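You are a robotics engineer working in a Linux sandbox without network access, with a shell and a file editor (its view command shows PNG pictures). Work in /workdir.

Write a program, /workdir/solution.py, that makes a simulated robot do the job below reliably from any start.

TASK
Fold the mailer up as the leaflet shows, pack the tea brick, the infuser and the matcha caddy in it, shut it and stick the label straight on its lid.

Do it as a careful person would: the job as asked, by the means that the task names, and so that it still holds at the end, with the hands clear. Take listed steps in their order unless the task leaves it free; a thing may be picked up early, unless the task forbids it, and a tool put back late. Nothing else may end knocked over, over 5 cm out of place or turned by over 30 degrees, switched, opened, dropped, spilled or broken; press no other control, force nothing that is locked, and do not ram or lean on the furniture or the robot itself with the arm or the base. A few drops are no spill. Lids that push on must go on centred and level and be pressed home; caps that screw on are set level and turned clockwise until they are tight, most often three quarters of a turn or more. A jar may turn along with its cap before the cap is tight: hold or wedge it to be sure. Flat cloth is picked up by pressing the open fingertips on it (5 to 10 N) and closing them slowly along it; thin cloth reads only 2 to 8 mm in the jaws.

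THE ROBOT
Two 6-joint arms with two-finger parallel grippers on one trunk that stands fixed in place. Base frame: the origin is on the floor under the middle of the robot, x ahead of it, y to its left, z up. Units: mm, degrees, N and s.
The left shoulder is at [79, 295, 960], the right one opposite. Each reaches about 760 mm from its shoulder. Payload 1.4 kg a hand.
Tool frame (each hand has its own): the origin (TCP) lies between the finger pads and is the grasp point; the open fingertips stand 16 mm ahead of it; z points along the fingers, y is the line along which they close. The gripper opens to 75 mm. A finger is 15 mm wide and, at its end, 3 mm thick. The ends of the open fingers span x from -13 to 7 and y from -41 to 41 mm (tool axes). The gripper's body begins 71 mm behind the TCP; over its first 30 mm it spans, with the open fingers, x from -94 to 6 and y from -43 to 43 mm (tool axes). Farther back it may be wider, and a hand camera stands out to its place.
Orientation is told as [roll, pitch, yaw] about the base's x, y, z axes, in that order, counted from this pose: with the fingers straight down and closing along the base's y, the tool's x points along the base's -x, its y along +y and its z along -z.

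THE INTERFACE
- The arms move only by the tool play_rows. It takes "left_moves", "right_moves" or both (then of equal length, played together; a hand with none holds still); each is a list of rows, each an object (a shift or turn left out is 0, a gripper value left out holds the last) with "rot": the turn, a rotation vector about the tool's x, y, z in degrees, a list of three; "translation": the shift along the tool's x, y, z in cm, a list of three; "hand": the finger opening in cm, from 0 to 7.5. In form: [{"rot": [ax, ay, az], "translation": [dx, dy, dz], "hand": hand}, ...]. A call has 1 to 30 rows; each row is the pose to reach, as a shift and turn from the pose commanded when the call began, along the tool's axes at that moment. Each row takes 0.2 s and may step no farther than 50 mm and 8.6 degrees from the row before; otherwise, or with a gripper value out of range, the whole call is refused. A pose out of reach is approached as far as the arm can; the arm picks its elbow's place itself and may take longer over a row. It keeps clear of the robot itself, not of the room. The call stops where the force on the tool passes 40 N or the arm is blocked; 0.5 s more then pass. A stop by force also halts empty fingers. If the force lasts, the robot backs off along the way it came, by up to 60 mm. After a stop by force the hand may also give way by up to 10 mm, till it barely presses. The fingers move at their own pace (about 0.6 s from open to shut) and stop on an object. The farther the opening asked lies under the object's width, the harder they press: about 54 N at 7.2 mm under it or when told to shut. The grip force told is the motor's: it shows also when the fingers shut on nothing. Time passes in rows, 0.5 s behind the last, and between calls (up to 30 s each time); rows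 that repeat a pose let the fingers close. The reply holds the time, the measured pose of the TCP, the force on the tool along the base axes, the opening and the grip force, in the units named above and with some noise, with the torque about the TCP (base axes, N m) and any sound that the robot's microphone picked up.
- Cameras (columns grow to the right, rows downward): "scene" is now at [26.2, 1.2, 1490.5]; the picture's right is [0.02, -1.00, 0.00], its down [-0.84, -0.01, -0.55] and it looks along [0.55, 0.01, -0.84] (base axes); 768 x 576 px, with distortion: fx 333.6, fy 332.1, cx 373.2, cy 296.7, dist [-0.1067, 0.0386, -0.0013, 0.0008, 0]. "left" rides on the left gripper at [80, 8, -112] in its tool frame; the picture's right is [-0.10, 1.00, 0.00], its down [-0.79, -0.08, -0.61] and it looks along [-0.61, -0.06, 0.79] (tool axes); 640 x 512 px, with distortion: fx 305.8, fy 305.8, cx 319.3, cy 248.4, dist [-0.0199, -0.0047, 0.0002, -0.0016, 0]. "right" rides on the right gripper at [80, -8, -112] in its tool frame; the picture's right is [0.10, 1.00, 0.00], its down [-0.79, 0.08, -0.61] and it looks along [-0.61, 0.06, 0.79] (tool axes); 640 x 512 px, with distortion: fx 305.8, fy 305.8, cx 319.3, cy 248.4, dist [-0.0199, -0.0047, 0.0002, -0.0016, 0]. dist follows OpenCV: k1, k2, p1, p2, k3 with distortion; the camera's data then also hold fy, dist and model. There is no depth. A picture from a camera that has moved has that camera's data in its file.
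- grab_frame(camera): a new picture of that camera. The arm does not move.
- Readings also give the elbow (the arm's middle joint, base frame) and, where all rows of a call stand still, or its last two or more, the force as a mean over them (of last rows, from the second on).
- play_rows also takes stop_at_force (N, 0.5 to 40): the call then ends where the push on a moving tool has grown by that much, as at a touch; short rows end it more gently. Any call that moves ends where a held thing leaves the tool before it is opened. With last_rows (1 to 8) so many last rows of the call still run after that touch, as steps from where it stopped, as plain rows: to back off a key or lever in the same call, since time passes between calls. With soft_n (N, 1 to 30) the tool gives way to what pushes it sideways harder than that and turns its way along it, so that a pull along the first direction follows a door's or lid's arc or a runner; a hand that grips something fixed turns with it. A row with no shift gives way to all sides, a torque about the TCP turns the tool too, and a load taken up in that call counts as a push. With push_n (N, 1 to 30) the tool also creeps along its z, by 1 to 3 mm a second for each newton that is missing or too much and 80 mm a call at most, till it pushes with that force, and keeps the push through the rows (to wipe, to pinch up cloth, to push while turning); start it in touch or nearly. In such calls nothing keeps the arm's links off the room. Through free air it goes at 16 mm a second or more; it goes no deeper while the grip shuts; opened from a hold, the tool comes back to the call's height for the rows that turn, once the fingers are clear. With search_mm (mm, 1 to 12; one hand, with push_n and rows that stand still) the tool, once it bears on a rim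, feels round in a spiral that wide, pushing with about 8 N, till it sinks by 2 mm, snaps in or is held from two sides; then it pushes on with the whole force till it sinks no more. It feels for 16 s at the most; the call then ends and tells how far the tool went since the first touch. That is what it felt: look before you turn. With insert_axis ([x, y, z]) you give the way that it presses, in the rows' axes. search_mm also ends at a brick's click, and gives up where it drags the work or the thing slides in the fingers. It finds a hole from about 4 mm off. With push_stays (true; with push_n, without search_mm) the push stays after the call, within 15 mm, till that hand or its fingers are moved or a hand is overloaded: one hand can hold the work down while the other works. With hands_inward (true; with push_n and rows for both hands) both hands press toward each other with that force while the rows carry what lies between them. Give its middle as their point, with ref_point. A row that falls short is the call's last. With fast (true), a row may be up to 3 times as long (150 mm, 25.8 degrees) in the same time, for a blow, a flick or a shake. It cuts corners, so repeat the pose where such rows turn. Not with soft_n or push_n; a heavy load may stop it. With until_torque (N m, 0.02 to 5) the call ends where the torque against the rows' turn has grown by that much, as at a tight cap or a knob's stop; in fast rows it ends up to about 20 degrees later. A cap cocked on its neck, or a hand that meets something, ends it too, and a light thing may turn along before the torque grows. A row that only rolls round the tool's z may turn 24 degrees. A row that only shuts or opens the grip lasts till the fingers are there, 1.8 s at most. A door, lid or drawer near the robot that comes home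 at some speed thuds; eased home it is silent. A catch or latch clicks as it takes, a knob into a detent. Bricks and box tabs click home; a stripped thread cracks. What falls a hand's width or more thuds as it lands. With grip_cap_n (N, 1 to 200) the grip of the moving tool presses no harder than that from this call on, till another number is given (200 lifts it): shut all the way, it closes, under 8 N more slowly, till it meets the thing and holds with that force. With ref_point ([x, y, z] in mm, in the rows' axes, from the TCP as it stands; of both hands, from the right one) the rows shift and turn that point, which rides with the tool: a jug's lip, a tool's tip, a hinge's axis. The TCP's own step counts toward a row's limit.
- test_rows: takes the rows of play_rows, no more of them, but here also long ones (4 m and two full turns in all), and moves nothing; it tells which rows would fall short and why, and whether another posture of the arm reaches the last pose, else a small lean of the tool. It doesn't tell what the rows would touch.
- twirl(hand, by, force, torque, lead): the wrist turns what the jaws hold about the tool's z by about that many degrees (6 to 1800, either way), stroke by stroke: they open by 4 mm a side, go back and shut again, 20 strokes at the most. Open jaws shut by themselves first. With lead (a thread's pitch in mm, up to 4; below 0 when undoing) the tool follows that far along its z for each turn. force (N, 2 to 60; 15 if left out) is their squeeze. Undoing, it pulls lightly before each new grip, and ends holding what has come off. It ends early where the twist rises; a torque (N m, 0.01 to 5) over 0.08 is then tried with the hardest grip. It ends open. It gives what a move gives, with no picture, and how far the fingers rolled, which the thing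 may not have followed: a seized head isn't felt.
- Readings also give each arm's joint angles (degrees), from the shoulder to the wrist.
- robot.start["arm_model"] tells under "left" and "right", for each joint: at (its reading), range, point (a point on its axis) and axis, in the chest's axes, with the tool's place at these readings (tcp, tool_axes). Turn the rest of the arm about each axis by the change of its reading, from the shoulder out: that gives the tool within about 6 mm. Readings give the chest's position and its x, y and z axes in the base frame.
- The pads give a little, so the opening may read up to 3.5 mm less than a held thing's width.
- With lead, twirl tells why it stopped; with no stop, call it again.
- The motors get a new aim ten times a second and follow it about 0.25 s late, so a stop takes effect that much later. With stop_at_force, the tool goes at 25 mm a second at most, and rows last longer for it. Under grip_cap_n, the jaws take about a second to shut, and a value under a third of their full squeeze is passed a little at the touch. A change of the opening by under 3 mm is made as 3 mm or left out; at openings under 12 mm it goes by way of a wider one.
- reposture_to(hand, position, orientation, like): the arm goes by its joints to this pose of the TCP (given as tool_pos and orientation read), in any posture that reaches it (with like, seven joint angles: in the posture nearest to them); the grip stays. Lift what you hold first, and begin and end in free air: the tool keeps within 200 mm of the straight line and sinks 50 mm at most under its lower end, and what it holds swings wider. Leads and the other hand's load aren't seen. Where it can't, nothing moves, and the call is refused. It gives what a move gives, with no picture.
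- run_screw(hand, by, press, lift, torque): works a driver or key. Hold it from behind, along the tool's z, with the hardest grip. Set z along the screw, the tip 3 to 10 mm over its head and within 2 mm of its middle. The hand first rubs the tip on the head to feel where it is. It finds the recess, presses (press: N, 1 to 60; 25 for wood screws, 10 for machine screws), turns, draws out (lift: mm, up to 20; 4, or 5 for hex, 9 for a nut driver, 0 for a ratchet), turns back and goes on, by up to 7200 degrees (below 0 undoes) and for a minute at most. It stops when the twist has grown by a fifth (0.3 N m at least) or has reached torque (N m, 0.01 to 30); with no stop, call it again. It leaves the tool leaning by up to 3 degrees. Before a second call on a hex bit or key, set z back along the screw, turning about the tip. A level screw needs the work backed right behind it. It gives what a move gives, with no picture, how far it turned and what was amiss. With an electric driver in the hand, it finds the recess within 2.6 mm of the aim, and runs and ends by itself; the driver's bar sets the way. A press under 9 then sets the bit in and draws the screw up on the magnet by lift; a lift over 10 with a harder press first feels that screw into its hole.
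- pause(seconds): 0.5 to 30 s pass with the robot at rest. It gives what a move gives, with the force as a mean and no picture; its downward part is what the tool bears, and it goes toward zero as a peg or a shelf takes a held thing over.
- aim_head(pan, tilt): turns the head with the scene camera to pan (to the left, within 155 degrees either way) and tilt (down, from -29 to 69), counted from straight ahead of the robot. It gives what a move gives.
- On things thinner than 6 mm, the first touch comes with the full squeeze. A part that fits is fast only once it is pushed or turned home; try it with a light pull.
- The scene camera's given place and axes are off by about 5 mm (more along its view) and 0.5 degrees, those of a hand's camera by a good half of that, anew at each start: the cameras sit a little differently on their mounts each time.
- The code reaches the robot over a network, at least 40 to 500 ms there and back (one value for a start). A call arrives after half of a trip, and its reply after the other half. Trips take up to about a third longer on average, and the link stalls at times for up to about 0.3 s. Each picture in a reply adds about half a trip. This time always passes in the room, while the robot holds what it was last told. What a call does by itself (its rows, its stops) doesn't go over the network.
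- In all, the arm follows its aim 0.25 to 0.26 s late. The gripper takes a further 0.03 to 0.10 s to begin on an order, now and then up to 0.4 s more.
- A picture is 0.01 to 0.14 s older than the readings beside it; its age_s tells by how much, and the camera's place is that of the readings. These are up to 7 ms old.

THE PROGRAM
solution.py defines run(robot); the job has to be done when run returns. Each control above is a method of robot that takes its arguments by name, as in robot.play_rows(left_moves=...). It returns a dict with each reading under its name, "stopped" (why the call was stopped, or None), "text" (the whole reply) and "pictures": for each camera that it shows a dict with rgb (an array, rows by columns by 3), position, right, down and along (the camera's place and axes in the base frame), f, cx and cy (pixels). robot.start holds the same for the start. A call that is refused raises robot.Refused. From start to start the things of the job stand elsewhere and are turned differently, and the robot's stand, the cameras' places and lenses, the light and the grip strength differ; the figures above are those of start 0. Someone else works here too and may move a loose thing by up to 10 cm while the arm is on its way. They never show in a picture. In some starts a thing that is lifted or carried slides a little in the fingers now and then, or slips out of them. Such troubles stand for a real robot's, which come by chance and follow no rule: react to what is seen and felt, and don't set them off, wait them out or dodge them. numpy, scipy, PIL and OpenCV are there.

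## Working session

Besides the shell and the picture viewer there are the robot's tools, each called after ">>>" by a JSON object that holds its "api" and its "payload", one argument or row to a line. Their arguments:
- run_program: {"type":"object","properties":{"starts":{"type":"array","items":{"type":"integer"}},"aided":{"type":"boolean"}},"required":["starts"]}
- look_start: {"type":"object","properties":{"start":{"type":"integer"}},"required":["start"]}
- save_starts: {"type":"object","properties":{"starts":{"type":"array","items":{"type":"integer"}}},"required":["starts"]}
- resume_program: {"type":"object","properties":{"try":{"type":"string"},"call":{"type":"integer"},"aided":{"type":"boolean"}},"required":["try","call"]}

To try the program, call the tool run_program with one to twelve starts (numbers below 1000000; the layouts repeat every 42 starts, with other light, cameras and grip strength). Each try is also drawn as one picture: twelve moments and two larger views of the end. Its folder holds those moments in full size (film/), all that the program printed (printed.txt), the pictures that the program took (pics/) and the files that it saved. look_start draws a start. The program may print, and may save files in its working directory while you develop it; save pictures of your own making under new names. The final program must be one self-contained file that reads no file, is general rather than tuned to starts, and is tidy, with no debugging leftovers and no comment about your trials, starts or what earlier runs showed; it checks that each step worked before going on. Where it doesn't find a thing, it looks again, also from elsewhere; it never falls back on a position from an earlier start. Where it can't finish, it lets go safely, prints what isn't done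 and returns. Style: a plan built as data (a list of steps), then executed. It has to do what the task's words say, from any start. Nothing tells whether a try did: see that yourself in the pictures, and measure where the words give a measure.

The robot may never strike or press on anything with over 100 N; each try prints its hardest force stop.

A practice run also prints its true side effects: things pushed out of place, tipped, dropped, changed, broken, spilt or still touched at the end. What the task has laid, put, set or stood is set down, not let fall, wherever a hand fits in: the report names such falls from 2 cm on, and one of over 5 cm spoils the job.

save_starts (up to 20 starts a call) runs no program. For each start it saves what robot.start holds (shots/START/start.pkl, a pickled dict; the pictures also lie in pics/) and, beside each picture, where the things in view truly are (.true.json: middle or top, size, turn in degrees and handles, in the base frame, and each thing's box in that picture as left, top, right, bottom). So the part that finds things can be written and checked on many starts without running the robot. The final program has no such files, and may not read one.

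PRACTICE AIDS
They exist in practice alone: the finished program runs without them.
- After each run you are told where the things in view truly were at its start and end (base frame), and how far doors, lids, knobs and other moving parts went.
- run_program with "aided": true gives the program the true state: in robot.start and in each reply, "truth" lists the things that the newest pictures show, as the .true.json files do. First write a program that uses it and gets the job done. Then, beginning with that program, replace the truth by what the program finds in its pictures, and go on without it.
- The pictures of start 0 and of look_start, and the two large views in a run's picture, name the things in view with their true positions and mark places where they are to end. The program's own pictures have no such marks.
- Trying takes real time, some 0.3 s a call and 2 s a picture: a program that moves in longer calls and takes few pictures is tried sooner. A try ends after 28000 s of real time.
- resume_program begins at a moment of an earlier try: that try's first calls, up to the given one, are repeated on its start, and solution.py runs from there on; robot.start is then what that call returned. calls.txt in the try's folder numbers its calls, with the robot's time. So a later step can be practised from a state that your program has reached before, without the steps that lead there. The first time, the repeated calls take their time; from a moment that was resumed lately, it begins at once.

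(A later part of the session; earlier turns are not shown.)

```bash
cd /workdir && cat src/b_camera.py src/bb_fit.py
```

```text
# ---------------------------------------------------------------- pictures


class Picture:
    """A picture with its camera; pose holds the camera's right, down and along axes."""

    def __init__(self, data):
        axes = Rotation.from_matrix(np.column_stack([data["right"], data["down"], data["along"]])).as_matrix()
        self.pose = frame(data["position"], axes)
        self.focal = vec(data["f"], data.get("fy", data["f"]))
        self.centre = vec(data["cx"], data["cy"])
        self.dist = np.array(data.get("dist", np.zeros(5)), float)
        self.rgb = np.ascontiguousarray(data["rgb"])

    def outline(self):
        return card_outline(self)

    def placed(self, pose):
        other = copy.copy(self)
        other.pose = pose
        return other

    def project(self, points):
        local = (np.asarray(points, float) - self.pose[:3, 3]) @ self.pose[:3, :3]
        depth = np.maximum(local[..., 2], 1)
        x, y = local[..., 0] / depth, local[..., 1] / depth
        k1, k2, p1, p2, k3 = self.dist
        r = np.minimum(x * x + y * y, 3)
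        a, b = np.clip(x, -2, 2), np.clip(y, -2, 2)
        bent = [x * k + 2 * p1 * a * b + p2 * (r + 2 * a * a), y * k + p1 * (r + 2 * b * b) + 2 * p2 * a * b]
        return np.stack(bent, -1) * self.focal + self.centre

    def rays(self, pixels):
        matrix = np.array([[self.focal[0], 0, self.centre[0]], [0, self.focal[1], self.centre[1]], [0, 0, 1]])
        pixels = np.asarray(pixels, float).reshape(-1, 1, 2)
        flat = cv2.undistortPointsIter(pixels, matrix, self.dist, None, None, (3, 30, 1e-6)).reshape(-1, 2)
        return np.c_[flat, np.ones(len(flat))] @ self.pose[:3, :3].T

    def on_level(self, pixels, height):
        rays = self.rays(pixels)
        return self.pose[:3, 3] + rays * ((height - self.pose[2, 3]) / np.minimum(rays[:, 2], -1e-3))[:, None]

    def shows(self, pixels, border=5):
        return ((pixels > border) & (pixels < vec(*self.rgb.shape[1::-1]) - 1 - border)).all(-1)


def sample(image, pixels):
    return ndimage.map_coordinates(image, [pixels[..., 1], pixels[..., 0]], order=1, mode="nearest")


def card_colours(rgb):
    """Brightness, warmth and the mask of brown card."""
    red, green, blue = cv2.split(cv2.GaussianBlur(rgb.astype(np.float32), (0, 0), 0.7))
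    light = (red + green + blue) / 3
    warm = red - blue
    mask = (warm > 0.17 * (light + 25)) & (light > 22) & (green > blue + 0.3 * warm) & (green < red)
    return light, warm, mask.astype(np.uint8)


def card_outline(picture):
    """Places and outward normals of the edges between card and what is light behind it."""
    light, warm, mask = card_colours(picture.rgb)
    _, labels, stats, _ = cv2.connectedComponentsWithStats(cv2.morphologyEx(mask, cv2.MORPH_OPEN, np.ones((3, 3))))
    mask = (stats[:, cv2.CC_STAT_AREA] > 150)[labels] & (labels > 0)
    contours = cv2.findContours(mask.astype(np.uint8), cv2.RETR_LIST, cv2.CHAIN_APPROX_NONE)[0]
    pixels = np.vstack([np.zeros((0, 2))] + [contour[:, 0] for contour in contours if len(contour) > 15])
    pixels = pixels[picture.shows(pixels)]
    soft = cv2.GaussianBlur(warm, (0, 0), 1.4)
    normals = unit(1e-6 - np.c_[tuple(sample(cv2.Sobel(soft, cv2.CV_32F, *way), pixels) for way in ((1, 0), (0, 1)))])
    steps = np.arange(-3.5, 3.6, 0.5)
    profile = sample(warm, pixels[:, None] + steps[:, None] * normals[:, None])
    inside, outside = profile[:, :2].mean(1, keepdims=True), profile[:, -2:].mean(1, keepdims=True)
    shift = steps[0] - 0.25 + 0.5 * np.clip((profile - outside) / (inside - outside + 1e-6), 0, 1).sum(1)
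    beyond = sample(light, pixels[:, None] + vec(3, 5, 8)[:, None] * normals[:, None]).max(1)
    clean = (outside < 0.5 * inside - 2)[:, 0] & (beyond > 0.8 * np.median(np.append(light[mask], 70)))
    return (pixels + shift[:, None] * normals)[clean], normals[clean]


def along_edges(polygons, step):
    """Points along closed polygons, with the directions of their edges."""
    points, ways = [], []
    for polygon in polygons:
        for a, b in zip(polygon, np.roll(polygon, -1, 0)):
            count = max(1, int(np.linalg.norm(b - a) / step))
            points.append(a + np.outer((np.arange(count) + 0.5) / count, b - a))
            ways.append(np.tile(unit(b - a), (count, 1)))
    return np.vstack(points), np.vstack(ways)


BLANK_HALF = [
    (-99.5, 0), (-101, 5.5), (-105, 9.3), (-110, 11), (-110, 90), (-108, 90), (-106.5, 116.5), (-92.7, 140),
    (-62.5, 140), (-59, 136), (-56.7, 137), (-56.7, 148), (-53.3, 148), (-50.5, 207), (50.5, 207), (53.3, 148),
    (56.7, 148), (56.7, 137), (59, 136), (62.5, 140), (92.7, 140), (106.5, 116.5), (108, 90), (110.3, 90),
    (110.5, 82), (113.3, 82), (115, 91), (120, 99.5), (126, 106.3), (133, 111.7), (145, 119.5), (158.5, 127),
    (195, 127), (210, 83), (218, 82), (218, 77), (245, 77), (253.4, 75.3), (260.6, 70.6), (265.3, 63.4),
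    (267, 55), (267, 0)]
BLANK = np.array(BLANK_HALF + [(u, -v) for u, v in BLANK_HALF[-2:0:-1]], float)
SLOTS = [(np.array([(17.2, 83.5), (41, 83.5), (41, 88.6), (17.2, 88.6)]) * (a, b))[::a * b]
         for a in (1, -1) for b in (1, -1)]
BLANK_POINTS, BLANK_WAYS = along_edges([BLANK] + SLOTS, 0.5)


def fit_blank(picture, blank, vary, spread, scales):
    """Fits the flat blank's outline. vary(x) gives the poses of camera and blank; returns x and the share that fits."""
    pixels, normals = picture.outline
    x = np.zeros(len(spread))
    if len(pixels) < 100:
        return x, 0.0
    ahead = pixels + normals[:, ::-1] * (-1, 1)
    for scale in scales:
        camera, pose = vary(x)
        view = picture.placed(inverse(pose) @ camera)
        seen = view.on_level(pixels, CARD)[:, :2]
        ways = unit(view.on_level(ahead, CARD)[:, :2] - seen)
        weight = 1.5 * min(scale, 10)
        far, index = cKDTree(np.c_[BLANK_POINTS, weight * BLANK_WAYS]).query(np.c_[seen, weight * ways])
        close = far < 3 * scale + 3
        if close.sum() < 50:
            return x, 0.0
        points = np.c_[BLANK_POINTS[index[close]], np.full(close.sum(), CARD)]
        steps = np.c_[BLANK_WAYS[index[close]], np.zeros(close.sum())]
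        across = unit(view.project(points + steps) - view.project(points))[:, ::-1] * (-1, 1)

        def misfit(trial):
            camera, pose = vary(trial)
            off = picture.placed(camera).project(carry(pose, points)) - pixels[close]
            return np.r_[(off * across).sum(1), np.tile(0.3 * scale * trial / spread, int(3 * scale))]

        result = least_squares(misfit, x, loss="cauchy", f_scale=scale, max_nfev=5)
        x = result.x
    return x, (np.abs(result.fun[:close.sum()]) < 1).sum() / len(pixels)


def camera_from_blank(picture, blank):
    """The true pose of a camera that sees the flat blank, or None."""
    x, share = fit_blank(picture, blank, lambda x: (picture.pose @ nudge(x), blank), vec(10, 10, 10, 4, 4, 4),
                         (30, 20, 12, 8, 5, 3, 2, 1, 0.7, 0.5, 0.5))
    return picture.pose @ nudge(x) if share > 0.65 else None


def fingertip_pixels(pictures):
    """Where the ends of the two open fingers show in a hand camera's pictures."""
    red = np.median([picture.rgb[175:270, :, 0] for picture in pictures], 0).astype(np.float32)
    tips = []
    for left in (205, 360):
        patch = cv2.resize(red[:, left:left + 75], None, fx=4, fy=4, interpolation=cv2.INTER_CUBIC)
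        dark = patch < (np.percentile(patch, 5) + np.percentile(patch, 70)) / 2
        _, labels, stats, _ = cv2.connectedComponentsWithStats(dark.astype(np.uint8))
        rows, columns = np.nonzero(labels == 1 + stats[1:, cv2.CC_STAT_AREA].argmax())
        tips.append((left + (columns[:300].mean() - 1.5) / 4, 175 + (rows[:300].mean() - 1.5) / 4))
    return np.array(tips)


# ---------------------------------------------------------------- seeing the mailer


def rim_table():
    """Points along both faces' outlines of all panels, their directions, and the panel of each."""
    points, ways, owners = [], [], []
    for index, (_, _, _, outline) in enumerate(PANELS.values()):
        places, along = along_edges([np.array(outline, float)], 1.5)
        for z in (0, CARD):
            points.append(np.c_[places, np.full(len(places), z)])
            ways.append(np.c_[along, np.zeros(len(places))])
            owners.append(np.full(len(places), index))
    return np.vstack(points), np.vstack(ways), np.concatenate(owners)


RIM_POINTS, RIM_WAYS, RIM_OWNERS = rim_table()


def panel_poses(box, folds):
    poses = {None: box}
    for name, (parent, *_) in PANELS.items():
        poses[name] = poses[parent] @ crease_pose(name, folds.get(name, 0))
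    return np.array(list(poses.values())[1:])


def rims(poses, which=slice(None), step=0.0):
    own = poses[RIM_OWNERS[which]]
    return np.einsum("nij,nj->ni", own[:, :3, :3], RIM_POINTS[which] + step * RIM_WAYS[which]) + own[:, :3, 3]


def shadow(picture, poses):
    """The mask of the mailer in the picture."""
    mask = np.zeros(picture.rgb.shape[:2], np.uint8)
    for pose, (_, _, _, outline) in zip(poses, PANELS.values()):
        low, high = (np.int32(8 * np.clip(picture.project(carry(pose, np.c_[outline, np.full(len(outline), z)])), -3e3, 3e3))
                     for z in (0, CARD))
        for face in [low, high, *np.stack([low, high, np.roll(high, 1, 0), np.roll(low, 1, 0)], 1)]:
            cv2.fillPoly(mask, [face], 1, shift=3)
    return mask


def silhouette(picture, poses):
    """The rim points on the mailer's outline in the picture: their numbers, pixels and outward normals."""
    mask = cv2.morphologyEx(shadow(picture, poses), cv2.MORPH_CLOSE, np.ones((3, 3)))
    pixels = picture.project(rims(poses))
    normals = unit(picture.project(rims(poses, step=0.5)) - pixels + 1e-9)[:, ::-1] * (-1, 1)
    ahead, behind = (sample(np.float32(mask), pixels + s * 1.6 * normals) > 0.5 for s in (1, -1))
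    which = np.flatnonzero((ahead != behind) & picture.shows(pixels, -40))
    return which, pixels[which], (normals * np.where(ahead, -1, 1)[:, None])[which]


def fit_mailer(pictures, box, folds, spreads, scales=(24, 16, 10, 6, 4, 2.5, 1.5, 1, 0.7, 0.7)):
    """Fits the mailer's outline. spreads tells how far "box" (x, y, yaw), each fold and each picture's camera may be off.

    Returns what the fit found for each of them, how unsure that is, and the share of each picture's outline that fits."""
    ends = np.cumsum([np.size(spread) for spread in spreads.values()])
    width = np.hstack(list(spreads.values())).astype(float)

    def state(x):
        parts = dict(zip(spreads, np.split(x * width, ends[:-1])))
        shift = parts.pop("box", np.zeros(3))
        found = {"box": box @ nudge((shift[0], shift[1], 0, 0, 0, shift[2]))}
        found.update({picture: picture.pose @ nudge(parts.pop(picture, np.zeros(6))) for picture in pictures})
        return {**folds, **found, **{name: folds.get(name, 0) + part[0] for name, part in parts.items()}}

    def misfit(x, pairs):
        now = state(x)
        poses = panel_poses(now["box"], now)
        return np.concatenate([((picture.placed(now[picture]).project(rims(poses, which)) - seen) * normals).sum(1)
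                               for picture, (which, seen, normals) in zip(pictures, pairs)])

    x = np.zeros(len(width))
    for scale in scales:
        now, pairs, counts = state(x), [], []
        for picture in pictures:
            seen, outward = picture.outline
            which, pixels, normals = silhouette(picture.placed(now[picture]), panel_poses(now["box"], now))
            weight = 3 * min(scale, 15) + 2
            far, index = cKDTree(np.c_[pixels, weight * normals]).query(np.c_[seen, weight * outward])
            close = far < 2.5 * scale + 3
            pairs.append((which[index[close]], seen[close], normals[index[close]]))
            counts.append(max((far < 40).sum(), 30))
        off = misfit(x, pairs)
        slopes = np.column_stack([(misfit(x + 0.01 * way, pairs) - off) / 0.01 for way in np.eye(len(x))])
        step = np.zeros(len(x))
        for _ in range(4):
            weights = 0.05 / (scale**2 + (off + slopes @ step)**2)
            firmness = slopes.T * weights @ slopes + np.eye(len(x))
            step = -np.linalg.solve(firmness, slopes.T @ (weights * off) + x)
        x += step
    unsure = dict(zip(spreads, np.split(np.sqrt(np.diag(np.linalg.inv(firmness))) * width, ends[:-1])))
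    fitting = np.split(np.abs(off + slopes @ step) < 1.5, np.cumsum([len(pair[0]) for pair in pairs])[:-1])
    return state(x), unsure, [part.sum() / count for part, count in zip(fitting, counts)]
```

```bash
cd /workdir && cat src/c_rig.py
```

```text
# ---------------------------------------------------------------- moving the hands


class Trouble(Exception):
    """A step did not work."""


MID_ANGLES = vec(0, 38, 95, 38, 0, 0)
JOINT_STIFFNESS = vec(80, 80, 80, 10, 10, 10)
JOINT_LAG = vec(0.25, 0.85, 0.55, 0.45, 0.45, 0.35)
FINGER_ENDS = np.array([(5, 39.7, 0), (5, -39.7, 0)])
# Joint offsets, joint gains, place of the arm's foot, place of the camera, sag of the wrist.
ERROR_MEAN = np.r_[0, 1, -0.3, 1, 0, 0, -1, -0.3, -0.2, -0.33, -0.45, -0.13, 0, 0, 0, 0, -0.7, 0, np.zeros(6), 0, 0]
ERROR_SPREAD = np.r_[1, 1.5, 1.5, 3, 2, 2, 0.4, [0.25] * 5, 10, 5, 5, 0.6, 0.6, 0.3, [2] * 3, [0.25] * 3, 0.2, 0.2]


class Hand:
    """One arm: what was commanded, what is read, and where its fingertips truly are."""

    def __init__(self, name, reply):
        self.name = name
        self.error = ERROR_MEAN.copy()
        self.mount = None
        self.lag, self.bias, self.way = JOINT_LAG.copy(), np.zeros(6), np.zeros(6)
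        self.take(reply)
        self.grip = self.opening
        self.start_from_reading()

    def take(self, reply):
        axes = Rotation.from_euler("xyz", reply[self.name + "_orientation"], degrees=True).as_matrix() @ FINGERS_DOWN
        self.reading = frame(vec(*reply[self.name + "_tool_pos"]) + TIP * axes[:, 2], axes)
        self.angles = arm_angles(self.name, self.reading)
        self.opening = reply[self.name + "_opening"]
        self.force = vec(*reply[self.name + "_ft_force"])

    def start_from_reading(self):
        self.command, self.aim = self.reading, self.angles
        self.way, self.push = np.zeros(6), np.zeros(3)

    def joint_error(self, q, error):
        middle = MID_ANGLES - 38 * SIDE[self.name] * np.eye(6)[0]
        pitch = q[1] + q[2] + q[3] - 90
        sag = vec(0, 0, 0, error[24] * cos(pitch), error[25] * sin(pitch) * sin(q[4]), 0)
        return error[:6] + error[6:12] * (q - middle) / 50 + sag

    def foot_error(self, error):
        foot = frame(vec(60, 300 * SIDE[self.name], 920))
        return foot @ nudge(error[12:18]) @ inverse(foot)

    def true_pose(self, q, error=None):
        error = self.error if error is None else error
        return self.foot_error(error) @ arm_chain(self.name, q + self.joint_error(q, error))[0]

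    def angles_for(self, pose):
        wanted = arm_angles(self.name, inverse(self.foot_error(self.error)) @ pose)
        q = wanted
        for _ in range(2):
            q = wanted - self.joint_error(q, self.error)
        return q

    @property
    def pose(self):
        return self.true_pose(self.angles)

    @property
    def goal(self):
        return self.true_pose(self.aim)

    @property
    def camera(self):
        return self.pose @ self.mount @ nudge(self.error[18:24])

    def calibrate(self, sightings, picture, tips):
        """Fits the arm's errors to (joint angles, true camera pose) pairs; returns the typical misfit in mm."""
        def misfit(x):
            error = ERROR_MEAN + x * ERROR_SPREAD
            mount = self.mount @ nudge(error[18:24])
            poses = [gap(camera @ inverse(mount), self.true_pose(q, error)) / np.repeat([0.6, 0.15], 3)
                     for q, camera in sightings]
            ends = picture.placed(mount).project(FINGER_ENDS)
            return np.r_[np.ravel(poses), np.ravel(ends[ends[:, 0].argsort()] - tips) / 0.4, x]

        first = least_squares(misfit, np.zeros(len(ERROR_MEAN)))
        result = least_squares(misfit, first.x, loss="soft_l1", f_scale=2)
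        self.error = ERROR_MEAN + result.x * ERROR_SPREAD
        return 0.6 * np.linalg.norm(result.fun[:6 * len(sightings)].reshape(-1, 6)[:, :3], axis=1)


def between(start, end, share):
    step = gap(end, start) * share
    return frame(start[:3, 3] + step[:3], turn(step[3:]) @ start[:3, :3])


class At:
    """A waypoint: fingertip pose, finger opening and the force to exert. What is left out stays as it was."""

    def __init__(self, pose=None, grip=None, push=None, speed=None, rows=1):
        self.pose, self.grip, self.speed, self.rows = pose, grip, speed, rows
        self.push = None if push is None else np.zeros(3) + push

    def after(self, last):
        fields = zip((self.pose, self.grip, self.push), (last.pose, last.grip, last.push))
        return At(*(old if new is None else new for new, old in fields), self.speed, self.rows)

    def rows_from(self, last, speed):
        shift, twist = np.linalg.norm(gap(self.pose, last.pose).reshape(2, 3), axis=1)
        change = np.linalg.norm(self.push - last.push)
        return int(np.ceil(max(shift / (0.2 * (self.speed or speed)), twist / 7, change / 4, self.rows)))

    def toward(self, end, share):
        return At(between(self.pose, end.pose, share), end.grip, self.push + share * (end.push - self.push))


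class Rig:
    """Moves the fingertips along true poses, leading each joint by what its friction holds back."""

    def __init__(self, robot):
        self.robot = robot
        self.reply = robot.start if "left_tool_pos" in robot.start else robot.pause(seconds=0.5)
        self.hands = {name: Hand(name, self.reply) for name in HANDS}
        self.heard = ""

    def take(self, reply):
        self.reply = reply
        self.heard += reply["text"]
        for hand in self.hands.values():
            hand.take(reply)

    def move(self, paths, speed=150, **options):
        """Paths list waypoints for each hand; the hands go through them in step."""
        rows = {name: [] for name in paths}
        now = {name: At(self.hands[name].goal, self.hands[name].grip, self.hands[name].push) for name in paths}
        for index in range(max(map(len, paths.values()))):
            then = {name: (path[index] if index < len(path) else At()).after(now[name]) for name, path in paths.items()}
            count = max(then[name].rows_from(now[name], speed) for name in paths)
            for name in paths:
                rows[name] += [now[name].toward(then[name], (k + 1) / count) for k in range(count)]
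            now = then
        for first in range(0, len(rows[name]), 30):
            self.play({name: some[first:first + 30] for name, some in rows.items()}, options)

    def play(self, rows, options):
        moves, states = {}, {}
        for name, some in rows.items():
            hand = self.hands[name]
            origin = inverse(hand.command @ frame(-TIP * Z))
            aim, way, command = hand.aim, hand.way, hand.command
            moves[name + "_moves"] = []
            for at in some:
                q = hand.angles_for(at.pose)
                way = np.clip(way + (q - aim) / 0.15, -1, 1)
                aim = q
                strain = np.degrees(arm_levers(name, q).T @ at.push / JOINT_STIFFNESS)
                strain /= max(1, np.abs(strain).max() / 13.5)
                if (q < JOINT_LOW - 3).any() or (q > JOINT_HIGH + 3).any():
                    raise Trouble(f"the {name} hand cannot reach {at.pose[:3, 3].round()}")
                led = arm_chain(name, np.clip(q + hand.bias + hand.lag * way + strain, JOINT_LOW, JOINT_HIGH - 1))[0]
                size = (np.linalg.norm(gap(led, command).reshape(2, 3), axis=1) / (47, 8.5)).max()
                command = led if size <= 1 else between(command, led, 1 / size)
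                row = origin @ command @ frame(-TIP * Z)
                moves[name + "_moves"].append({"translation": (row[:3, 3] / 10).tolist(),
                                               "rot": rotvec(row[:3, :3]).tolist(), "hand": float(at.grip) / 10})
            states[name] = (aim, way, command, at.grip, at.push)
        self.take(self.robot.play_rows(**moves, **options))
        for name, state in states.items():
            hand = self.hands[name]
            hand.aim, hand.way, hand.command, hand.grip, hand.push = state
        short = re.findall(r"short by ([\d.]+) mm", self.reply["text"])
        if self.reply["stopped"]:
            for name in rows:
                self.hands[name].start_from_reading()
            raise Trouble(self.reply["stopped"])
        if max(map(float, short), default=0) > 12:
            raise Trouble("a pose is out of reach")

    def swing(self, name, pose):
        """Goes through free air by the joints. That also tells the commanded pose anew."""
        hand = self.hands[name]
        q = hand.angles_for(pose)
        hand.way = np.clip(hand.way + (q - hand.aim) / 0.15, -1, 1)
        command = arm_chain(name, q + hand.lag * hand.way)[0]
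        euler = Rotation.from_matrix(command[:3, :3] @ FINGERS_DOWN).as_euler("xyz", degrees=True)
        self.take(self.robot.reposture_to(hand=name, position=carry(command, -TIP * Z).tolist(), orientation=euler.tolist(),
                                          like=np.insert(q, 2, 0).tolist()))
        hand.aim, hand.command, hand.push = q, command, np.zeros(3)

    def look(self, camera):
        picture = Picture(self.robot.grab_frame(camera=camera)["pictures"][camera])
        if camera in HANDS:
            hand = self.hands[camera]
            if hand.mount is None:
                hand.mount = inverse(hand.reading) @ picture.pose
            return picture.placed(hand.camera)
        return picture
```

```bash
cd /workdir && cat src/e_job.py
```

```text
# ---------------------------------------------------------------- working on the mailer

MIRROR = np.diag([1.0, -1.0, 1.0, 1.0])

GOODS = {"tea brick": (46, 0, 7, [(0, -30, 75), (2, -36, 18), (2, -48, 16), (2, -49, 11)]),
         "infuser": (44, 90, 0, [(-4, 20, 75), (-6, 14, 15), (-7, -2, 13), (-7, -2, 9)]),
         "matcha caddy": (55, 90, 0, [(0, 42, 75), (0, 46, 42), (1, 56, 34), (1, 56, 14), (2, 46, 13), (2, 46, 9)])}


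def lean(back, out, spin):
    """Axes of the left hand: it leans toward the lid and to the left; spin turns its camera from the front to the left."""
    return turn((-out, back, 0)) @ turn(-Z * spin) @ FINGERS_DOWN


def to(point, axes, finger=0, **more):
    """A waypoint in the mailer's frame; the tip of a finger that far along the closing line goes to the point."""
    return At(frame(point, axes) @ frame((-2, -finger, 0)), **more)


class Job:
    def __init__(self, rig):
        self.rig = rig
        self.hands = rig.hands
        self.box = frame((400, 0, TABLE))
        self.folds = {}

    def placed(self, hand, at):
        """Paths are written for the left hand; the right hand takes their mirror image."""
        mirror = np.eye(4) if hand == "left" else MIRROR
        at = copy.copy(at)
        if at.pose is not None:
            at.pose = self.box @ mirror @ at.pose @ mirror
        if at.push is not None:
            at.push = (self.box @ mirror)[:3, :3] @ at.push
        return at

    def move(self, hand, path, other=None, **options):
        paths = {hand: path, OTHER[hand]: other} if other else {hand: path}
        self.rig.move({name: [self.placed(name, at) for at in some] for name, some in paths.items()}, **options)

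    def braced(self, hand, path, **options):
        """The other hand, which holds the mailer down, takes up the level part of the push."""
        down = self.hands[OTHER[hand]].push * Z
        self.move(hand, path, [At() if at.push is None else At(push=down + at.push * (-0.7, 0.7, 0)) for at in path], **options)

    def steer(self, hand, path, speed=50):
        """Pushes along a path, learning from each lag what force the card takes."""
        arm, extra, last = self.hands[hand], np.zeros(3), path[0].push
        to_box = self.placed(hand, At(push=0)) and (self.box @ (np.eye(4) if hand == "left" else MIRROR))[:3, :3].T
        for at in path:
            extra, last = Rotation.align_vectors([at.push], [last])[0].apply(extra), at.push
            for _ in range(3):
                self.braced(hand, [At(at.pose, at.grip, at.push + extra)], speed=speed)
                lag, levers = gap(arm.goal, arm.pose)[:3], arm_levers(hand, arm.angles)
                more = 0.7 * np.linalg.solve(1000 * levers / JOINT_STIFFNESS @ levers.T + np.eye(3), lag)
                self.note('steer', (to_box @ lag).round(), (at.push + extra))
                extra += to_box @ more * min(1, 2.5 / np.linalg.norm(more))
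                if np.linalg.norm(lag) < 6:
                    break

    def park(self):
        self.rig.move({hand: [At(frame((380, s * max(300, 290 + s * self.box[1, 3]), 890), lean(-25, s * 10, s * 20)))]
                       for hand, s in SIDE.items()}, speed=220)

    def hold(self, hand, point=(0, 55), axes=lean(0, 35, 90), grip=55, force=22):
        self.move(hand, [to((point[0] - 45, max(point[1], 170), 110), axes, grip=grip, speed=220),
                         to((point[0] - 12, point[1] + 15, 70), axes), to((*point, 12), axes),
                         to((*point, CARD), axes, speed=25), At(push=-force * Z)])

    def let_go(self, hand):
        self.move(hand, [At(push=0, rows=4), self.shifted(hand, (-12, 15, 70)), self.shifted(hand, (-45, 100, 110))])

    def shifted(self, hand, shift, **more):
        mirror = np.eye(4) if hand == "left" else MIRROR
        return At(frame(shift) @ mirror @ inverse(self.box) @ self.hands[hand].goal @ mirror, **more)

    def drag(self, target, spot=(0, 115)):
        """Both hands press on the card and slide it."""
        axes = lean(-15, 25, 45)
        down = [to((*spot, 70), axes, grip=0, speed=220), to((*spot, 12), axes), to((*spot, CARD), axes, speed=25),
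                At(push=-7 * Z)]
        self.move("left", down, down)
        paths = {}
        for hand in HANDS:
            start = self.hands[hand].goal
            stops = [between(self.box, target, share) @ inverse(self.box) @ start for share in (0.5, 1)]
            way = unit(stops[1][:3, 3] - start[:3, 3] + 1e-6)
            paths[hand] = [At(frame(stop[:3, 3], start[:3, :3]), push=4 * way - 7 * Z, rows=4) for stop in stops]
            paths[hand] += [At(rows=2), At(push=0, rows=6), At(frame(50 * Z) @ paths[hand][-1].pose, speed=120)]
        self.rig.move(paths, speed=60)
        self.box = target
        self.locate()

    def press(self, hand, force):
        """Sets the downward push by what the arm feels."""
        arm = self.hands[hand]
        self.rig.move({hand: [At(push=arm.push - Z * np.clip(force - np.linalg.norm(arm.force), -6, 10), rows=2)]})

    def bear(self, hand, way, travel):
        """Pushes harder and harder till the fingers have gone that far, then lets the crease settle."""
        arm, way = self.hands[hand], self.placed(hand, At(push=way)).push
        start = arm.pose
        for _ in range(12):
            self.rig.move({hand: [At(push=arm.push + 2 * way)]})
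            if gap(arm.pose, start)[:3] @ way > travel or np.linalg.norm(arm.force) > 31:
                break
        self.note('bear', arm.push, arm.force, gap(arm.pose, start)[:3] @ way)
        self.rig.move({hand: [At(push=arm.push - 4 * way), At(rows=22)]})

    def prise(self, hand, edge, way, axes, roll=38):
        """One finger presses on the card while the other, squeezing against a flap's edge, is rolled upward."""
        way = vec(*way, 0)
        rest, sign = vec(*edge, CARD) - 70 * way, -np.sign(axes[:, 1] @ way)

        def rolled(angle, opening, **more):
            return to(rest, turn(np.cross(way, Z) * (angle - 1.5)) @ axes, sign * opening / 2, **more)

        start = rolled(0, 75, speed=20)
        self.move(hand, [At(frame(70 * Z) @ start.pose, 75, speed=220), At(frame(10 * Z) @ start.pose), start,
                         At(push=-17 * Z)])
        self.peek('down', ())
        self.press(hand, 28)
        self.peek('pressed', ())
        self.move(hand, [rolled(0, 69, grip=40, rows=6), rolled(3, 69, rows=3)], grip_cap_n=10)
        self.peek('pinched', ())
        width = self.hands[hand].opening
        self.move(hand, [rolled(22, width - 2, rows=10), rolled(roll, width - 8, rows=6)], grip_cap_n=14)
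        self.peek('prise')
        self.move(hand, [At(grip=75, rows=3)], grip_cap_n=200)
        self.let_go(hand)

    def lift_lid(self):
        def wing(back, bend, out=0, tilt=0, **more):
            pose = inverse(panel_pose("front", {"front": tilt})) @ panel_pose("left wing", {"back": back, "left wing": bend})
            along = -vec(sin(10), cos(10), 0)
            return At(pose @ frame(vec(172, 100, CARD / 2) - out * along, np.column_stack([np.cross(-Z, along), -Z, along])), **more)

        axes = lean(-18, 15, 90)
        self.hold("right", (-88, 50), axes, grip=0, force=10)
        at = wing(0, 25, tilt=11).pose
        self.move("left", [At(frame((-10, 50, 30)) @ at, 50, speed=220), At(frame((-5, 45, 3)) @ at), At(at, speed=60), At(grip=0, rows=6)])
        self.peek('pinch')
        self.move("right", [At(push=0, rows=3), to((-88, 50, 35), axes), to((-35, 55, 35), axes),
                            to((-35, 55, CARD), axes, speed=40), At(push=-16 * Z)])
        self.peek('held')
        self.move("left", [wing(25, 22), wing(50, 14), wing(75, 6), wing(100, 0)], speed=80)
        self.peek('up')
        self.move("left", [wing(75, 6), wing(55, 12), At(grip=50, rows=3), wing(55, 12, out=60)], speed=100)
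        self.let_go("right")

    def crease_back(self):
        def arc(angle, out, force, v=55, radius=125, **more):
            return to((55.5 + radius * cos(angle), v, radius * sin(angle)), lean(0, out, 0),
                      push=force * vec(-sin(angle), 0, cos(angle)), **more)

        self.hold("right", (-12, 138), lean(-22, 30, 0), grip=0, force=18)
        self.move("left", [arc(25, 55, 0, v=170, grip=0), arc(25, 55, 0, v=100)])
        self.move("left", [arc(55, 57, 1, 75), arc(88, 55, 1), arc(112, 50, 1, radius=110), arc(130, 42, 2, radius=60),
                           arc(140, 35, 4, radius=38), At(rows=2)], speed=100)
        self.bear("left", vec(-0.45, 0, -0.9), 17)
        self.peek('shut', ('left',))
        self.move("left", [arc(160, 35, 3, radius=45), arc(120, 50, 0, radius=70), arc(70, 55, 0, 75, 90), arc(65, 50, 0, v=170)])
        self.let_go("right")

    def crease_front(self):
        def arc(angle, radius, back, force, **more):
            return to((-55.5 - radius * cos(angle), 34, 1.4 + radius * sin(angle)), lean(back, 30 + angle / 14, 90), -17.5,
                      push=force * vec(sin(angle + 10), 0, cos(angle + 10)), **more)

        self.hold("right", (32, 32), lean(-3, 30, 90), grip=0, force=21)
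        self.move("left", [arc(40, 90, -30, 0, grip=35, speed=220), arc(6, 66, -35, 0), arc(3, 56, -35, 0, speed=40)])
        self.peek('before', ('left',))
        self.move("left", [arc(6, 42, -35, 1)], speed=40)
        self.steer("left", [arc(angle, 43, -35, 5) for angle in (40, 65, 85, 105, 125, 143)])
        self.bear("left", vec(0.45, 0, -0.9), 10)
        self.peek('borne', ('left',))
        self.braced("left", [arc(130, 44, -35, 1), arc(100, 44, -33, 0), arc(70, 50, -30, 0), arc(80, 110, -25, 0)], speed=100)
        self.let_go("right")

    def clamp(self, hand, z=22):
        """Pinches the front wall, sets it upright and presses it on the table."""
        def wall(angle, v, z, **more):
            at = to((-55.5, v, z), lean(0, 30, 90), **more)
            at.pose = panel_pose("front", {"front": angle - 90}) @ at.pose
            return at

        angle = min(self.folds["front"], 86)
        self.move(hand, [wall(angle - 8, 150, 110, grip=45, speed=220), wall(angle, 55, 75), wall(angle, 35, z, speed=80),
                         At(grip=0, rows=5), wall(89, 35, z, push=-12 * Z, rows=5)])

    def unclamp(self, hand):
        self.move(hand, [At(push=0, rows=4), At(grip=40, rows=3), self.shifted(hand, (0, 25, 60)), self.shifted(hand, (-20, 110, 100))])

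    def carry_to(self, hand, target):
        """Slides the mailer, by its clamped front wall."""
        there = target @ inverse(self.box) @ self.hands[hand].goal
        self.rig.move({hand: [At(push=0), At(frame(9 * Z) @ self.hands[hand].goal), At(frame(9 * Z) @ there), At(there, rows=2),
                              At(push=-12 * Z)]}, speed=80)
        self.box = target
        self.sight()

    def crease_back_ear(self, hand):
        def arc(angle, radius, z, axes, force=1.3, **more):
            return to((55.5 - radius * sin(angle), 90 + radius * cos(angle), z), lean(*axes),
                      push=force * vec(-cos(angle), -sin(angle), 0), **more)

        self.move(hand, [arc(-10, 110, 80, (-5, 48, 0), 0, grip=0, speed=220), arc(-37, 75, 30, (-5, 48, 0), 0, speed=150),
                         arc(-58, 51, 18, (-5, 48, 0), 0), arc(-30, 38, 18, (-8, 50, 0)), arc(0, 37, 18, (-22, 54, -2)),
                         arc(30, 38, 17, (-36, 48, -12)), arc(60, 39, 16, (-43, 42, -16)), arc(90, 40, 14, (-48, 24, -12)),
                         arc(120, 40, 12, (-49, 11, -5)), arc(143, 39, 10, (-52, 5, -6)), At(rows=20)], speed=60)
        self.peek('ear', (hand,))
        self.move(hand, [arc(110, 42, 14, (-49, 12, -5), 0), arc(95, 62, 30, (-46, 20, -5), 0), arc(85, 75, 80, (-38, 25, 10), 0)], speed=80)

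    def crease_front_ear(self, hand):
        def arc(angle, radius, z, back, opening, force=1.3, **more):
            return to((radius * sin(angle) - 55.5, 90 + radius * cos(angle), z), lean(back, 40, 90), opening / 2, grip=opening,
                      push=force * vec(cos(angle), -sin(angle), 0), **more)

        self.move(hand, [arc(-45, 55, 80, -12, 20, 0, speed=150), arc(-55, 46, 20, -12, 20, 0, speed=150), arc(0, 38, 20, -12, 30), arc(45, 38, 20, -10, 55),
                         arc(85, 38, 20, -6, 55), arc(120, 38, 22, -3, 48), arc(135, 38, 22, 0, 36)], speed=60)
        self.move(hand, [to((-46.5, 57, 22), lean(0, 40, 90), grip=21, push=0, rows=3), At(rows=20)])
        self.peek('ear', (hand,))
        self.move(hand, [to((-40, 57, 24), lean(0, 40, 90), grip=45), to((-45, 70, 80), lean(-10, 35, 90))], speed=80)

    def roll_side(self, hand):
        def arc(outer, inner, out, opening, force, u=-10):
            pose = panel_pose("left inner", {"left outer": outer, "left top": min(90, 0.8 * inner), "left inner": max(inner - 90, 0.2 * inner)})
            return to(carry(pose, (u, 195, 0)), lean(0, out, 0) @ turn(Y * -28), -opening / 2, grip=opening, push=force * pose[:3, 2])

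        axes, holder = lean(0, 48, 0) @ turn(Y * -28), OTHER[hand]
        down = self.shifted(holder, (0, 0, 0))
        self.move(hand, [to((-20, 200, 90), axes, grip=0, speed=220), to((-20, 232, 45), axes)])
        self.move(hand, [At(), to((-20, 226, 20), axes)], [At(push=0), self.shifted(holder, (0, 0, 42), speed=100)])
        self.peek('lifted', (hand,))
        self.move(hand, [to((-20, 199, 16), axes), arc(8, 8, 48, 0, 0.5, -20), At()], [At(), down, At(push=-12 * Z)], speed=60)
        self.peek('under', (hand,))
        self.move(hand, [arc(*row) for row in ((25, 15, 48, 0, 1, -17), (50, 18, 48, 0, 1, -13), (85, 20, 35, 40, 1.5), (90, 40, 20, 70, 2.5), (90, 70, 15, 70, 2.5), (90, 95, 10, 60, 2.5),
                                               (90, 120, 5, 52, 2.5), (90, 145, 3, 38, 2), (90, 157, 0, 31, 1.5))], speed=60)
        self.peek('rolled', (hand,))
        self.move(hand, [At(grip=0, rows=6)])

    def seat_tabs(self, hand):
        axes = lean(0, 0, 0) @ turn(Y * -28)
        self.move(hand, [At(grip=8, rows=3)])
        tab(self, 'loose', hand)
        self.move(hand, [to((-6, 88, 14), axes, push=-12 * Z, rows=8), At(rows=4)])
        tab(self, 'slid', hand)
        self.move(hand, [to((-8, 89, 16), axes, push=0)])
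        return "click" in self.rig.heard

    def side(self, hand, target):
        holder = OTHER[hand]
        self.clamp(holder)
        self.carry_to(holder, target)
        self.crease_back_ear(hand)
        self.crease_front_ear(hand)
        self.rig.heard = ""
        self.roll_side(hand)
        if not self.seat_tabs(hand):
            raise Trouble("no click")
        axes = lean(0, 0, 0) @ turn(Y * -28)
        self.move(hand, [At(grip=30)])
        self.move(hand, [to((-15, 89, 72), axes)])
        self.unclamp(holder)

    def crease_flap(self, hand, name, point, slant, lid, angle):
        """Takes a flap of the lid by its edge and folds it, leaning the lid back meanwhile."""
        along = -vec(sin(slant), cos(slant), 0)

        def held(lid, angle, out=0, **more):
            return At(panel_pose(name, {"back": 89, "lid": lid, name: angle})
                      @ frame(vec(*point, CARD / 2) - out * along, np.column_stack([np.cross(-Z, along), -Z, along])), **more)

        first = self.folds["lid"], self.folds[name.replace("left", hand)]
        near = held(*first)
        near.pose[:3, :3] = held(first[0], max(first[1], 12)).pose[:3, :3]
        self.move(hand, [At(near.pose @ frame(-60 * Z), 45, speed=220), near, At(grip=0, rows=5)])
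        self.peek('gripped', (hand,))
        self.move(hand, [held(first[0] + share * (lid - first[0]), share * angle) for share in (0.3, 0.55, 0.8, 1)] + [At(rows=15)], speed=90)
        self.peek('folded', (hand,))
        self.move(hand, [held(0.75 * lid, 0.75 * angle), held(0.5 * lid, 0.54 * angle)], speed=90)
        self.move(hand, [At(grip=30)])
        self.move(hand, [held(0.5 * lid, 0.54 * angle, 60)])

    def lean_lid(self, hand):
        def lid(angle, **more):
            return to(carry(panel_pose("lid", {"back": 89, "lid": angle}), (190, 55, CARD + 2)), lean(-45, 20, 0), **more)

        self.move(hand, [lid(25, grip=0), lid(0), lid(-40, push=(1.5, 0, -1), speed=80), At(rows=10), lid(-10, push=0), lid(20)])

    def pack(self, name):
        width, spin, roll, way = GOODS[name]
        place = self.find(name)
        grasp = max((place @ frame(axes=turn(Z * heading)) @ to((0, 0, 7), lean(-25, 0, 0)).pose
                     for heading in range(0, 360, 180 if name == "tea brick" else 10)), key=lambda pose: joint_room("left", pose))
        self.rig.move({"left": [At(grip=75)]})
        self.rig.swing("left", frame(100 * Z) @ grasp)
        self.rig.move({"left": [At(frame(35 * Z) @ grasp), At(grasp, speed=70)]})
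        self.rig.move({"left": [At(grip=width - 8)]})
        self.peek('gripped', ('left',))
        self.rig.move({"left": [At(frame(90 * Z) @ grasp)]})
        path = [to(point, turn(-Z * spin) @ turn(-X * roll) @ lean(-25, 0, 0)) for point in way]
        self.rig.swing("left", self.box @ frame((-10, 130 - way[0][1], 25)) @ path[0].pose)
        self.move("left", path[:1])
        self.peek('over', ('left',))
        self.move("left", path[1:], speed=60)
        self.peek('down', ('left',))
        self.move("left", [At(grip=width + 6)])
        self.move("left", [self.shifted("left", (-5, 8, 70), speed=80), self.shifted("left", (-20, 100, 100))])

    def wings_in(self):
        """On each side one finger holds a wing in, while the other presses the lid down by its tuck flap."""
        def span(lid, wing, tuck=64, off=0, **more):
            folds = {"back": 89, "lid": lid, "left wing": wing, "tuck": tuck}
            low = carry(panel_pose("left wing", folds), (185, 113, -1))
            high = carry(panel_pose("tuck", folds), (243, 45, 0))
            line = unit(low - high)
            across = unit(np.cross(line, lean(-3, 50, 0)[:, 2]))
            axes = np.column_stack([across, line, np.cross(across, line)])
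            return to(high + off * Y - min(off, 14) * panel_pose("tuck", folds)[:3, 2], axes, -28, grip=56, push=(0, 0, 0) if off else (0, -2.5, -1), **more)

        lid = self.folds["lid"]
        for path in ([span(lid, 90, off=70, speed=220), span(lid, 90, off=24, speed=150), span(lid + 8, 106, 61)],
                     [span(10, 110)], [span(25, 110, 66)], [span(42, 108, 68)], [span(58, 104, 70), At(rows=15)]):
            self.move("left", path, path, speed=50)
            self.peek('in', ('left', 'right'))
        path = [span(56, 90, off=70)]
        self.move("left", path, path, speed=100)

    def tuck_in(self, hand):
        def flap(lid, tuck, force, off=0, **more):
            pose = panel_pose("tuck", {"back": 90, "lid": lid, "tuck": tuck})
            return to(carry(pose, (245, 0, -off)), turn(-Y * min(lid + tuck - 110, 50)) @ lean(0, 30, 90), -9, grip=18,
                      push=force * pose[:3, 2], **more)

        holder, axes = OTHER[hand], lean(0, 50, 90)
        self.move(holder, [to((-10, 130, 100), axes, grip=50, speed=220), to((-10, 89, 66), axes), to((-10, 88, 60), axes, speed=25), At(push=-13 * Z)])
        self.peek('held')
        lid, tuck = self.folds["lid"], self.folds["tuck"]
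        self.move(hand, [flap(lid, tuck, 0, off=50, speed=220), flap(lid, tuck, 0), flap(50, 80, 1.5)], speed=40)
        self.peek('flap')
        for row in ((54, 100, 3), (57, 116, 4), (64, 118, 4), (73, 112, 4)):
            self.braced(hand, [flap(*row)], speed=40)
            self.peek('flap')
        self.braced(hand, [flap(73, 100, 0, off=10), flap(60, 80, 0, off=30)])
        self.peek('free')
        self.move(holder, [At(push=0, rows=3), to((-10, 130, 100), axes)])
        axes = lean(-10, 25, 90)
        self.move(hand, [to((-30, 0, 120), axes, grip=0), to((-36, 0, 57), axes, push=-3 * Z, speed=40), At(push=-8 * Z), At(rows=20)])
        self.peek('pressed')
        self.move(hand, [At(push=0, rows=2), to((-42, 30, 110), axes)])
```

```bash
cd /workdir && cat dev/dbg.py dev/cal.py dev/e.py dev/mk.sh dev/l
```

```text
import time,pickle,os,sys,traceback
np.set_printoptions(precision=1,suppress=True,linewidth=170)
class Spy:
    """dev wrapper: counts calls, keeps the truth, prints odd lines"""
    def __init__(s,robot,n=0):
        s._r=robot; s.start=robot.start; s.Refused=robot.Refused; s.n=n; s.T={t['name']:t for t in robot.start.get('truth',[])}; s.t0=time.time(); s.all=dict(s.T)
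    def __getattr__(s,name):
        def f(**k):
            r=getattr(s._r,name)(**k); s.n+=1
            if name=='grab_frame':
                s.T={t['name']:t for t in r.get('truth',[])}; s.all.update(s.T)
            else:
                extra=[l for l in r['text'].split('\n') if not l.startswith(('t:','left_','right_','chest','head','left joints','right joints'))]
                if extra: print('   NOTE',s.n,extra)
            return r
        return f
    def say(s,tag=''):
        T=s.T; ab=lambda k:''.join(w[0] for w in k.split()[1:])
        print(f'  [{s.n}] {tag}',' '.join(f"{ab(k)}={t['now']:.0f}" for k,t in T.items() if 'now' in t and abs(t['now'])>1),(T['mailer']['centre'],T['mailer']['yaw'],T['mailer']['tilt']) if 'mailer' in T else '')
    def box(s):
        m=s.all['mailer']; return frame(vec(*m['centre'][:2],TABLE),turn(Z*(m['yaw']+90)))
def show(g,h,B=np.eye(4),tag=''):
    H=g.hands[h]; I=inverse(B); print(f"  {tag} {h[0]} aim{(I@H.goal)[:3,3]} at{(I@H.pose)[:3,3]} F{I[:3,:3]@H.force} g{H.opening}")
def save(g,tag='',**more):
    pickle.dump(dict(n=g.robot.n,hands={h:H.__dict__ for h,H in g.hands.items()},all=g.robot.all,**more),open(f'state_{g.robot.n}.pkl','wb'))
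    if tag is not None: print('SAVED',g.robot.n,tag,f"t={g.reply['t']:.0f} real={time.time()-g.robot.t0:.0f}")
def begin(robot):
    import base64
    robot=Spy(robot); g=Rig(robot); S={}
    if STATE:
        S=pickle.loads(base64.b64decode(STATE)); robot.n+=S['n']; robot.all={**S['all'],**robot.T}
        for h in HANDS: g.hands[h].__dict__.update(S['hands'][h])
        g.take(g.reply)
    return robot,g,S
def ang(g,*names,cams=('scene',)):
    T={}
    for c in cams:
        g.look(c); T.update(g.robot.T)
        if all('mailer '+n in T for n in names): break
    return ','.join(f"{T['mailer '+n]['now']:.1f}" if 'mailer '+n in T else '?' for n in names)
NAMES={'front':'front wall','back':'back wall','lid':'lid','tuck':'tuck flap',**{f'{s} {a}':f'{s} {b}' for s in HANDS for a,b in (('front ear','front ear'),('back ear','back ear'),('outer','outer wall'),('top','wall top'),('inner','inner wall'),('wing','lid wing'))}}
def folds_now(g,cams=('scene',),tag=None):
    T={}
    for c in cams: g.look(c); T.update(g.robot.T)
    A=g.robot.all; m=A['mailer']; I=inverse(g.robot.box())
    def put(n,v):
        if 'mailer '+n not in T: T['mailer '+n]=A['mailer '+n]=dict(now=v)
    for h,s in SIDE.items():
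        for w,k in (('back',1),('front',-1)):
            t=T.get(f'mailer {h} {w} ear')
            if t: a=I[:3,:3]@t['axis']*s; put(w+' wall',(atan(k*a[2],a[0])+60)%360-60)
        t=T.get(f'mailer {h} lid wing')
        if t:
            a=I[:3,:3]@t['axis']*s; p=carry(I,t['pivot'])-53*a; put('back wall',atan(p[2]-1.4,p[0]-55.5)); put('lid',(atan(a[2],a[0])+60)%360-60-T['mailer back wall']['now'])
    f={k:A['mailer '+n]['now'] for k,n in NAMES.items() if 'mailer '+n in A}
    if tag is not None: print(g.robot.n,tag,' '.join(f"{''.join(w[0] for w in k.split())}={v:.0f}" for k,v in f.items() if abs(v)>2.5 and 'mailer '+NAMES[k] in T),(*map(round,m['centre']),round(m['yaw']+90),m['tilt']) if 'mailer' in T else '')
    return f
def attitude(heading, pitch=0, roll=0):
    return turn(Z * heading) @ turn(-Y * pitch) @ turn(X * roll) @ FINGERS_DOWN
def _locate(s):
    s.park(); s.folds=folds_now(s.rig,tag='locate'); s.box=s.rig.robot.box()
Job.locate=_locate
def peek(s,tag='',cams=('scene','left','right')):
    I=inverse(s.box); g=s.rig
    print('   ',' '.join(f"{h[0]}{(I@H.pose)[:3,3].round()}d{(I[:3,:3]@gap(H.pose,H.goal)[:3]).round()}F{(I[:3,:3]@H.force).round()}g{H.opening}" for h,H in g.hands.items()).replace('. ',' ').replace('.]',']').replace('  ',' '))
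    folds_now(g,cams,tag); keep(s,None)
Job.peek=peek
def start(robot):
    robot,g,S=begin(robot); j=Job(g); j.__dict__.update(S.get('job',{}))
    if 'job' not in S and 'mailer' in robot.all: j.box=robot.box()
    sys.stdout=open('log.txt','w',1)
    return j
def keep(j,tag=''): save(j.rig,tag,job={k:v for k,v in j.__dict__.items() if k not in('rig','hands')})
def run(robot):
    j=start(robot)
    try: go(j)
    except BaseException: print(''.join(traceback.format_exception(*sys.exc_info(),limit=-3)))
Job.note=lambda s,*a:print('     ',*a)
def tab(j,tag,h='left'):
    f=folds_now(j.rig,(h,)); H=j.hands[h]; keep(j,None); I=inverse(j.box)
    print(j.rig.robot.n,tag,[round(float(f[k]),1) for k in ('front','back',h+' outer',h+' top',h+' inner')],'tab',carry(panel_pose(h+' inner',f),(0,211*SIDE[h],1.4))[1:],'hand',(I@H.pose)[:3,3],I[:3,:3]@H.force,H.opening,j.rig.reply[h+'_gripper_force'])
def _sight(s):
    s.folds=folds_now(s.rig,('left','right'),tag='sight'); s.box=s.rig.robot.box()
Job.sight=_sight
def spot(x,y,yaw): return frame((x,y,TABLE),turn(Z*yaw))
def _find(s,name):
    s.rig.look('scene'); t=s.rig.robot.all[name]; return frame((*t['centre'][:2],t['foot_top_z'][0]),turn(Z*t['yaw']))
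Job.find=_find
def goods(j):
    I=inverse(j.rig.robot.box()); print([(carry(I,t['centre']).round(),t['yaw'],t['tilt']) for t in map(j.rig.robot.all.get,GOODS)])
VIEWS=[(0,10,0,-40,0,110),(5,30,20,-20,30,70),(30,25,-20,-10,0,60),(45,0,10,-10,60,110),(60,40,0,10,0,70),(85,20,25,40,40,90),(90,5,-15,30,90,120),(110,30,-10,50,20,60)]
def calibrate(g,B,h):
    s=SIDE[h]; H=g.hands[h]; S=[];P=[];lag=[]
    for k,(hd,pi,ro,u,v,z) in enumerate(VIEWS):
        pose=frame(B[:3,3]+vec(u,s*v,z),attitude(-s*hd,pi,s*ro))
        if joint_room(h,pose)<5: print('skip',k); continue
        g.move({h:([At(frame(60*Z)@pose)] if k==0 else [])+[At(pose),At()]},speed=200)
        p=g.look(h); P.append(p); c=camera_from_blank(p,B)
        lag.append((H.way.copy(),arm_angles(h,H.command)-H.angles))
        if c is not None:
            S.append((H.angles,c)); e=gap(c,H.camera); m=H.calibrate(S,p,fingertip_pixels(P))
    print(H.error,m)
    return S
def go(j):
    j.tuck_in('left'); j.locate(); keep(j,'shut'); j.peek()
cd /workdir; (cat src/*.py; if [ -n "$1" ]; then echo "STATE='$(base64 -w0 runs/$1/state_$2.pkl)'"; else echo "STATE=None"; fi; cat dev/dbg.py dev/cal.py dev/e.py) > solution.py; python3 -m py_compile solution.py
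#!/bin/sh
cd /workdir; n=$(ls runs | tail -1 | cut -d_ -f1); for d in runs/${n}_*; do echo "== $d"; cat $d/log.txt | tail -${1:-200}; done
```

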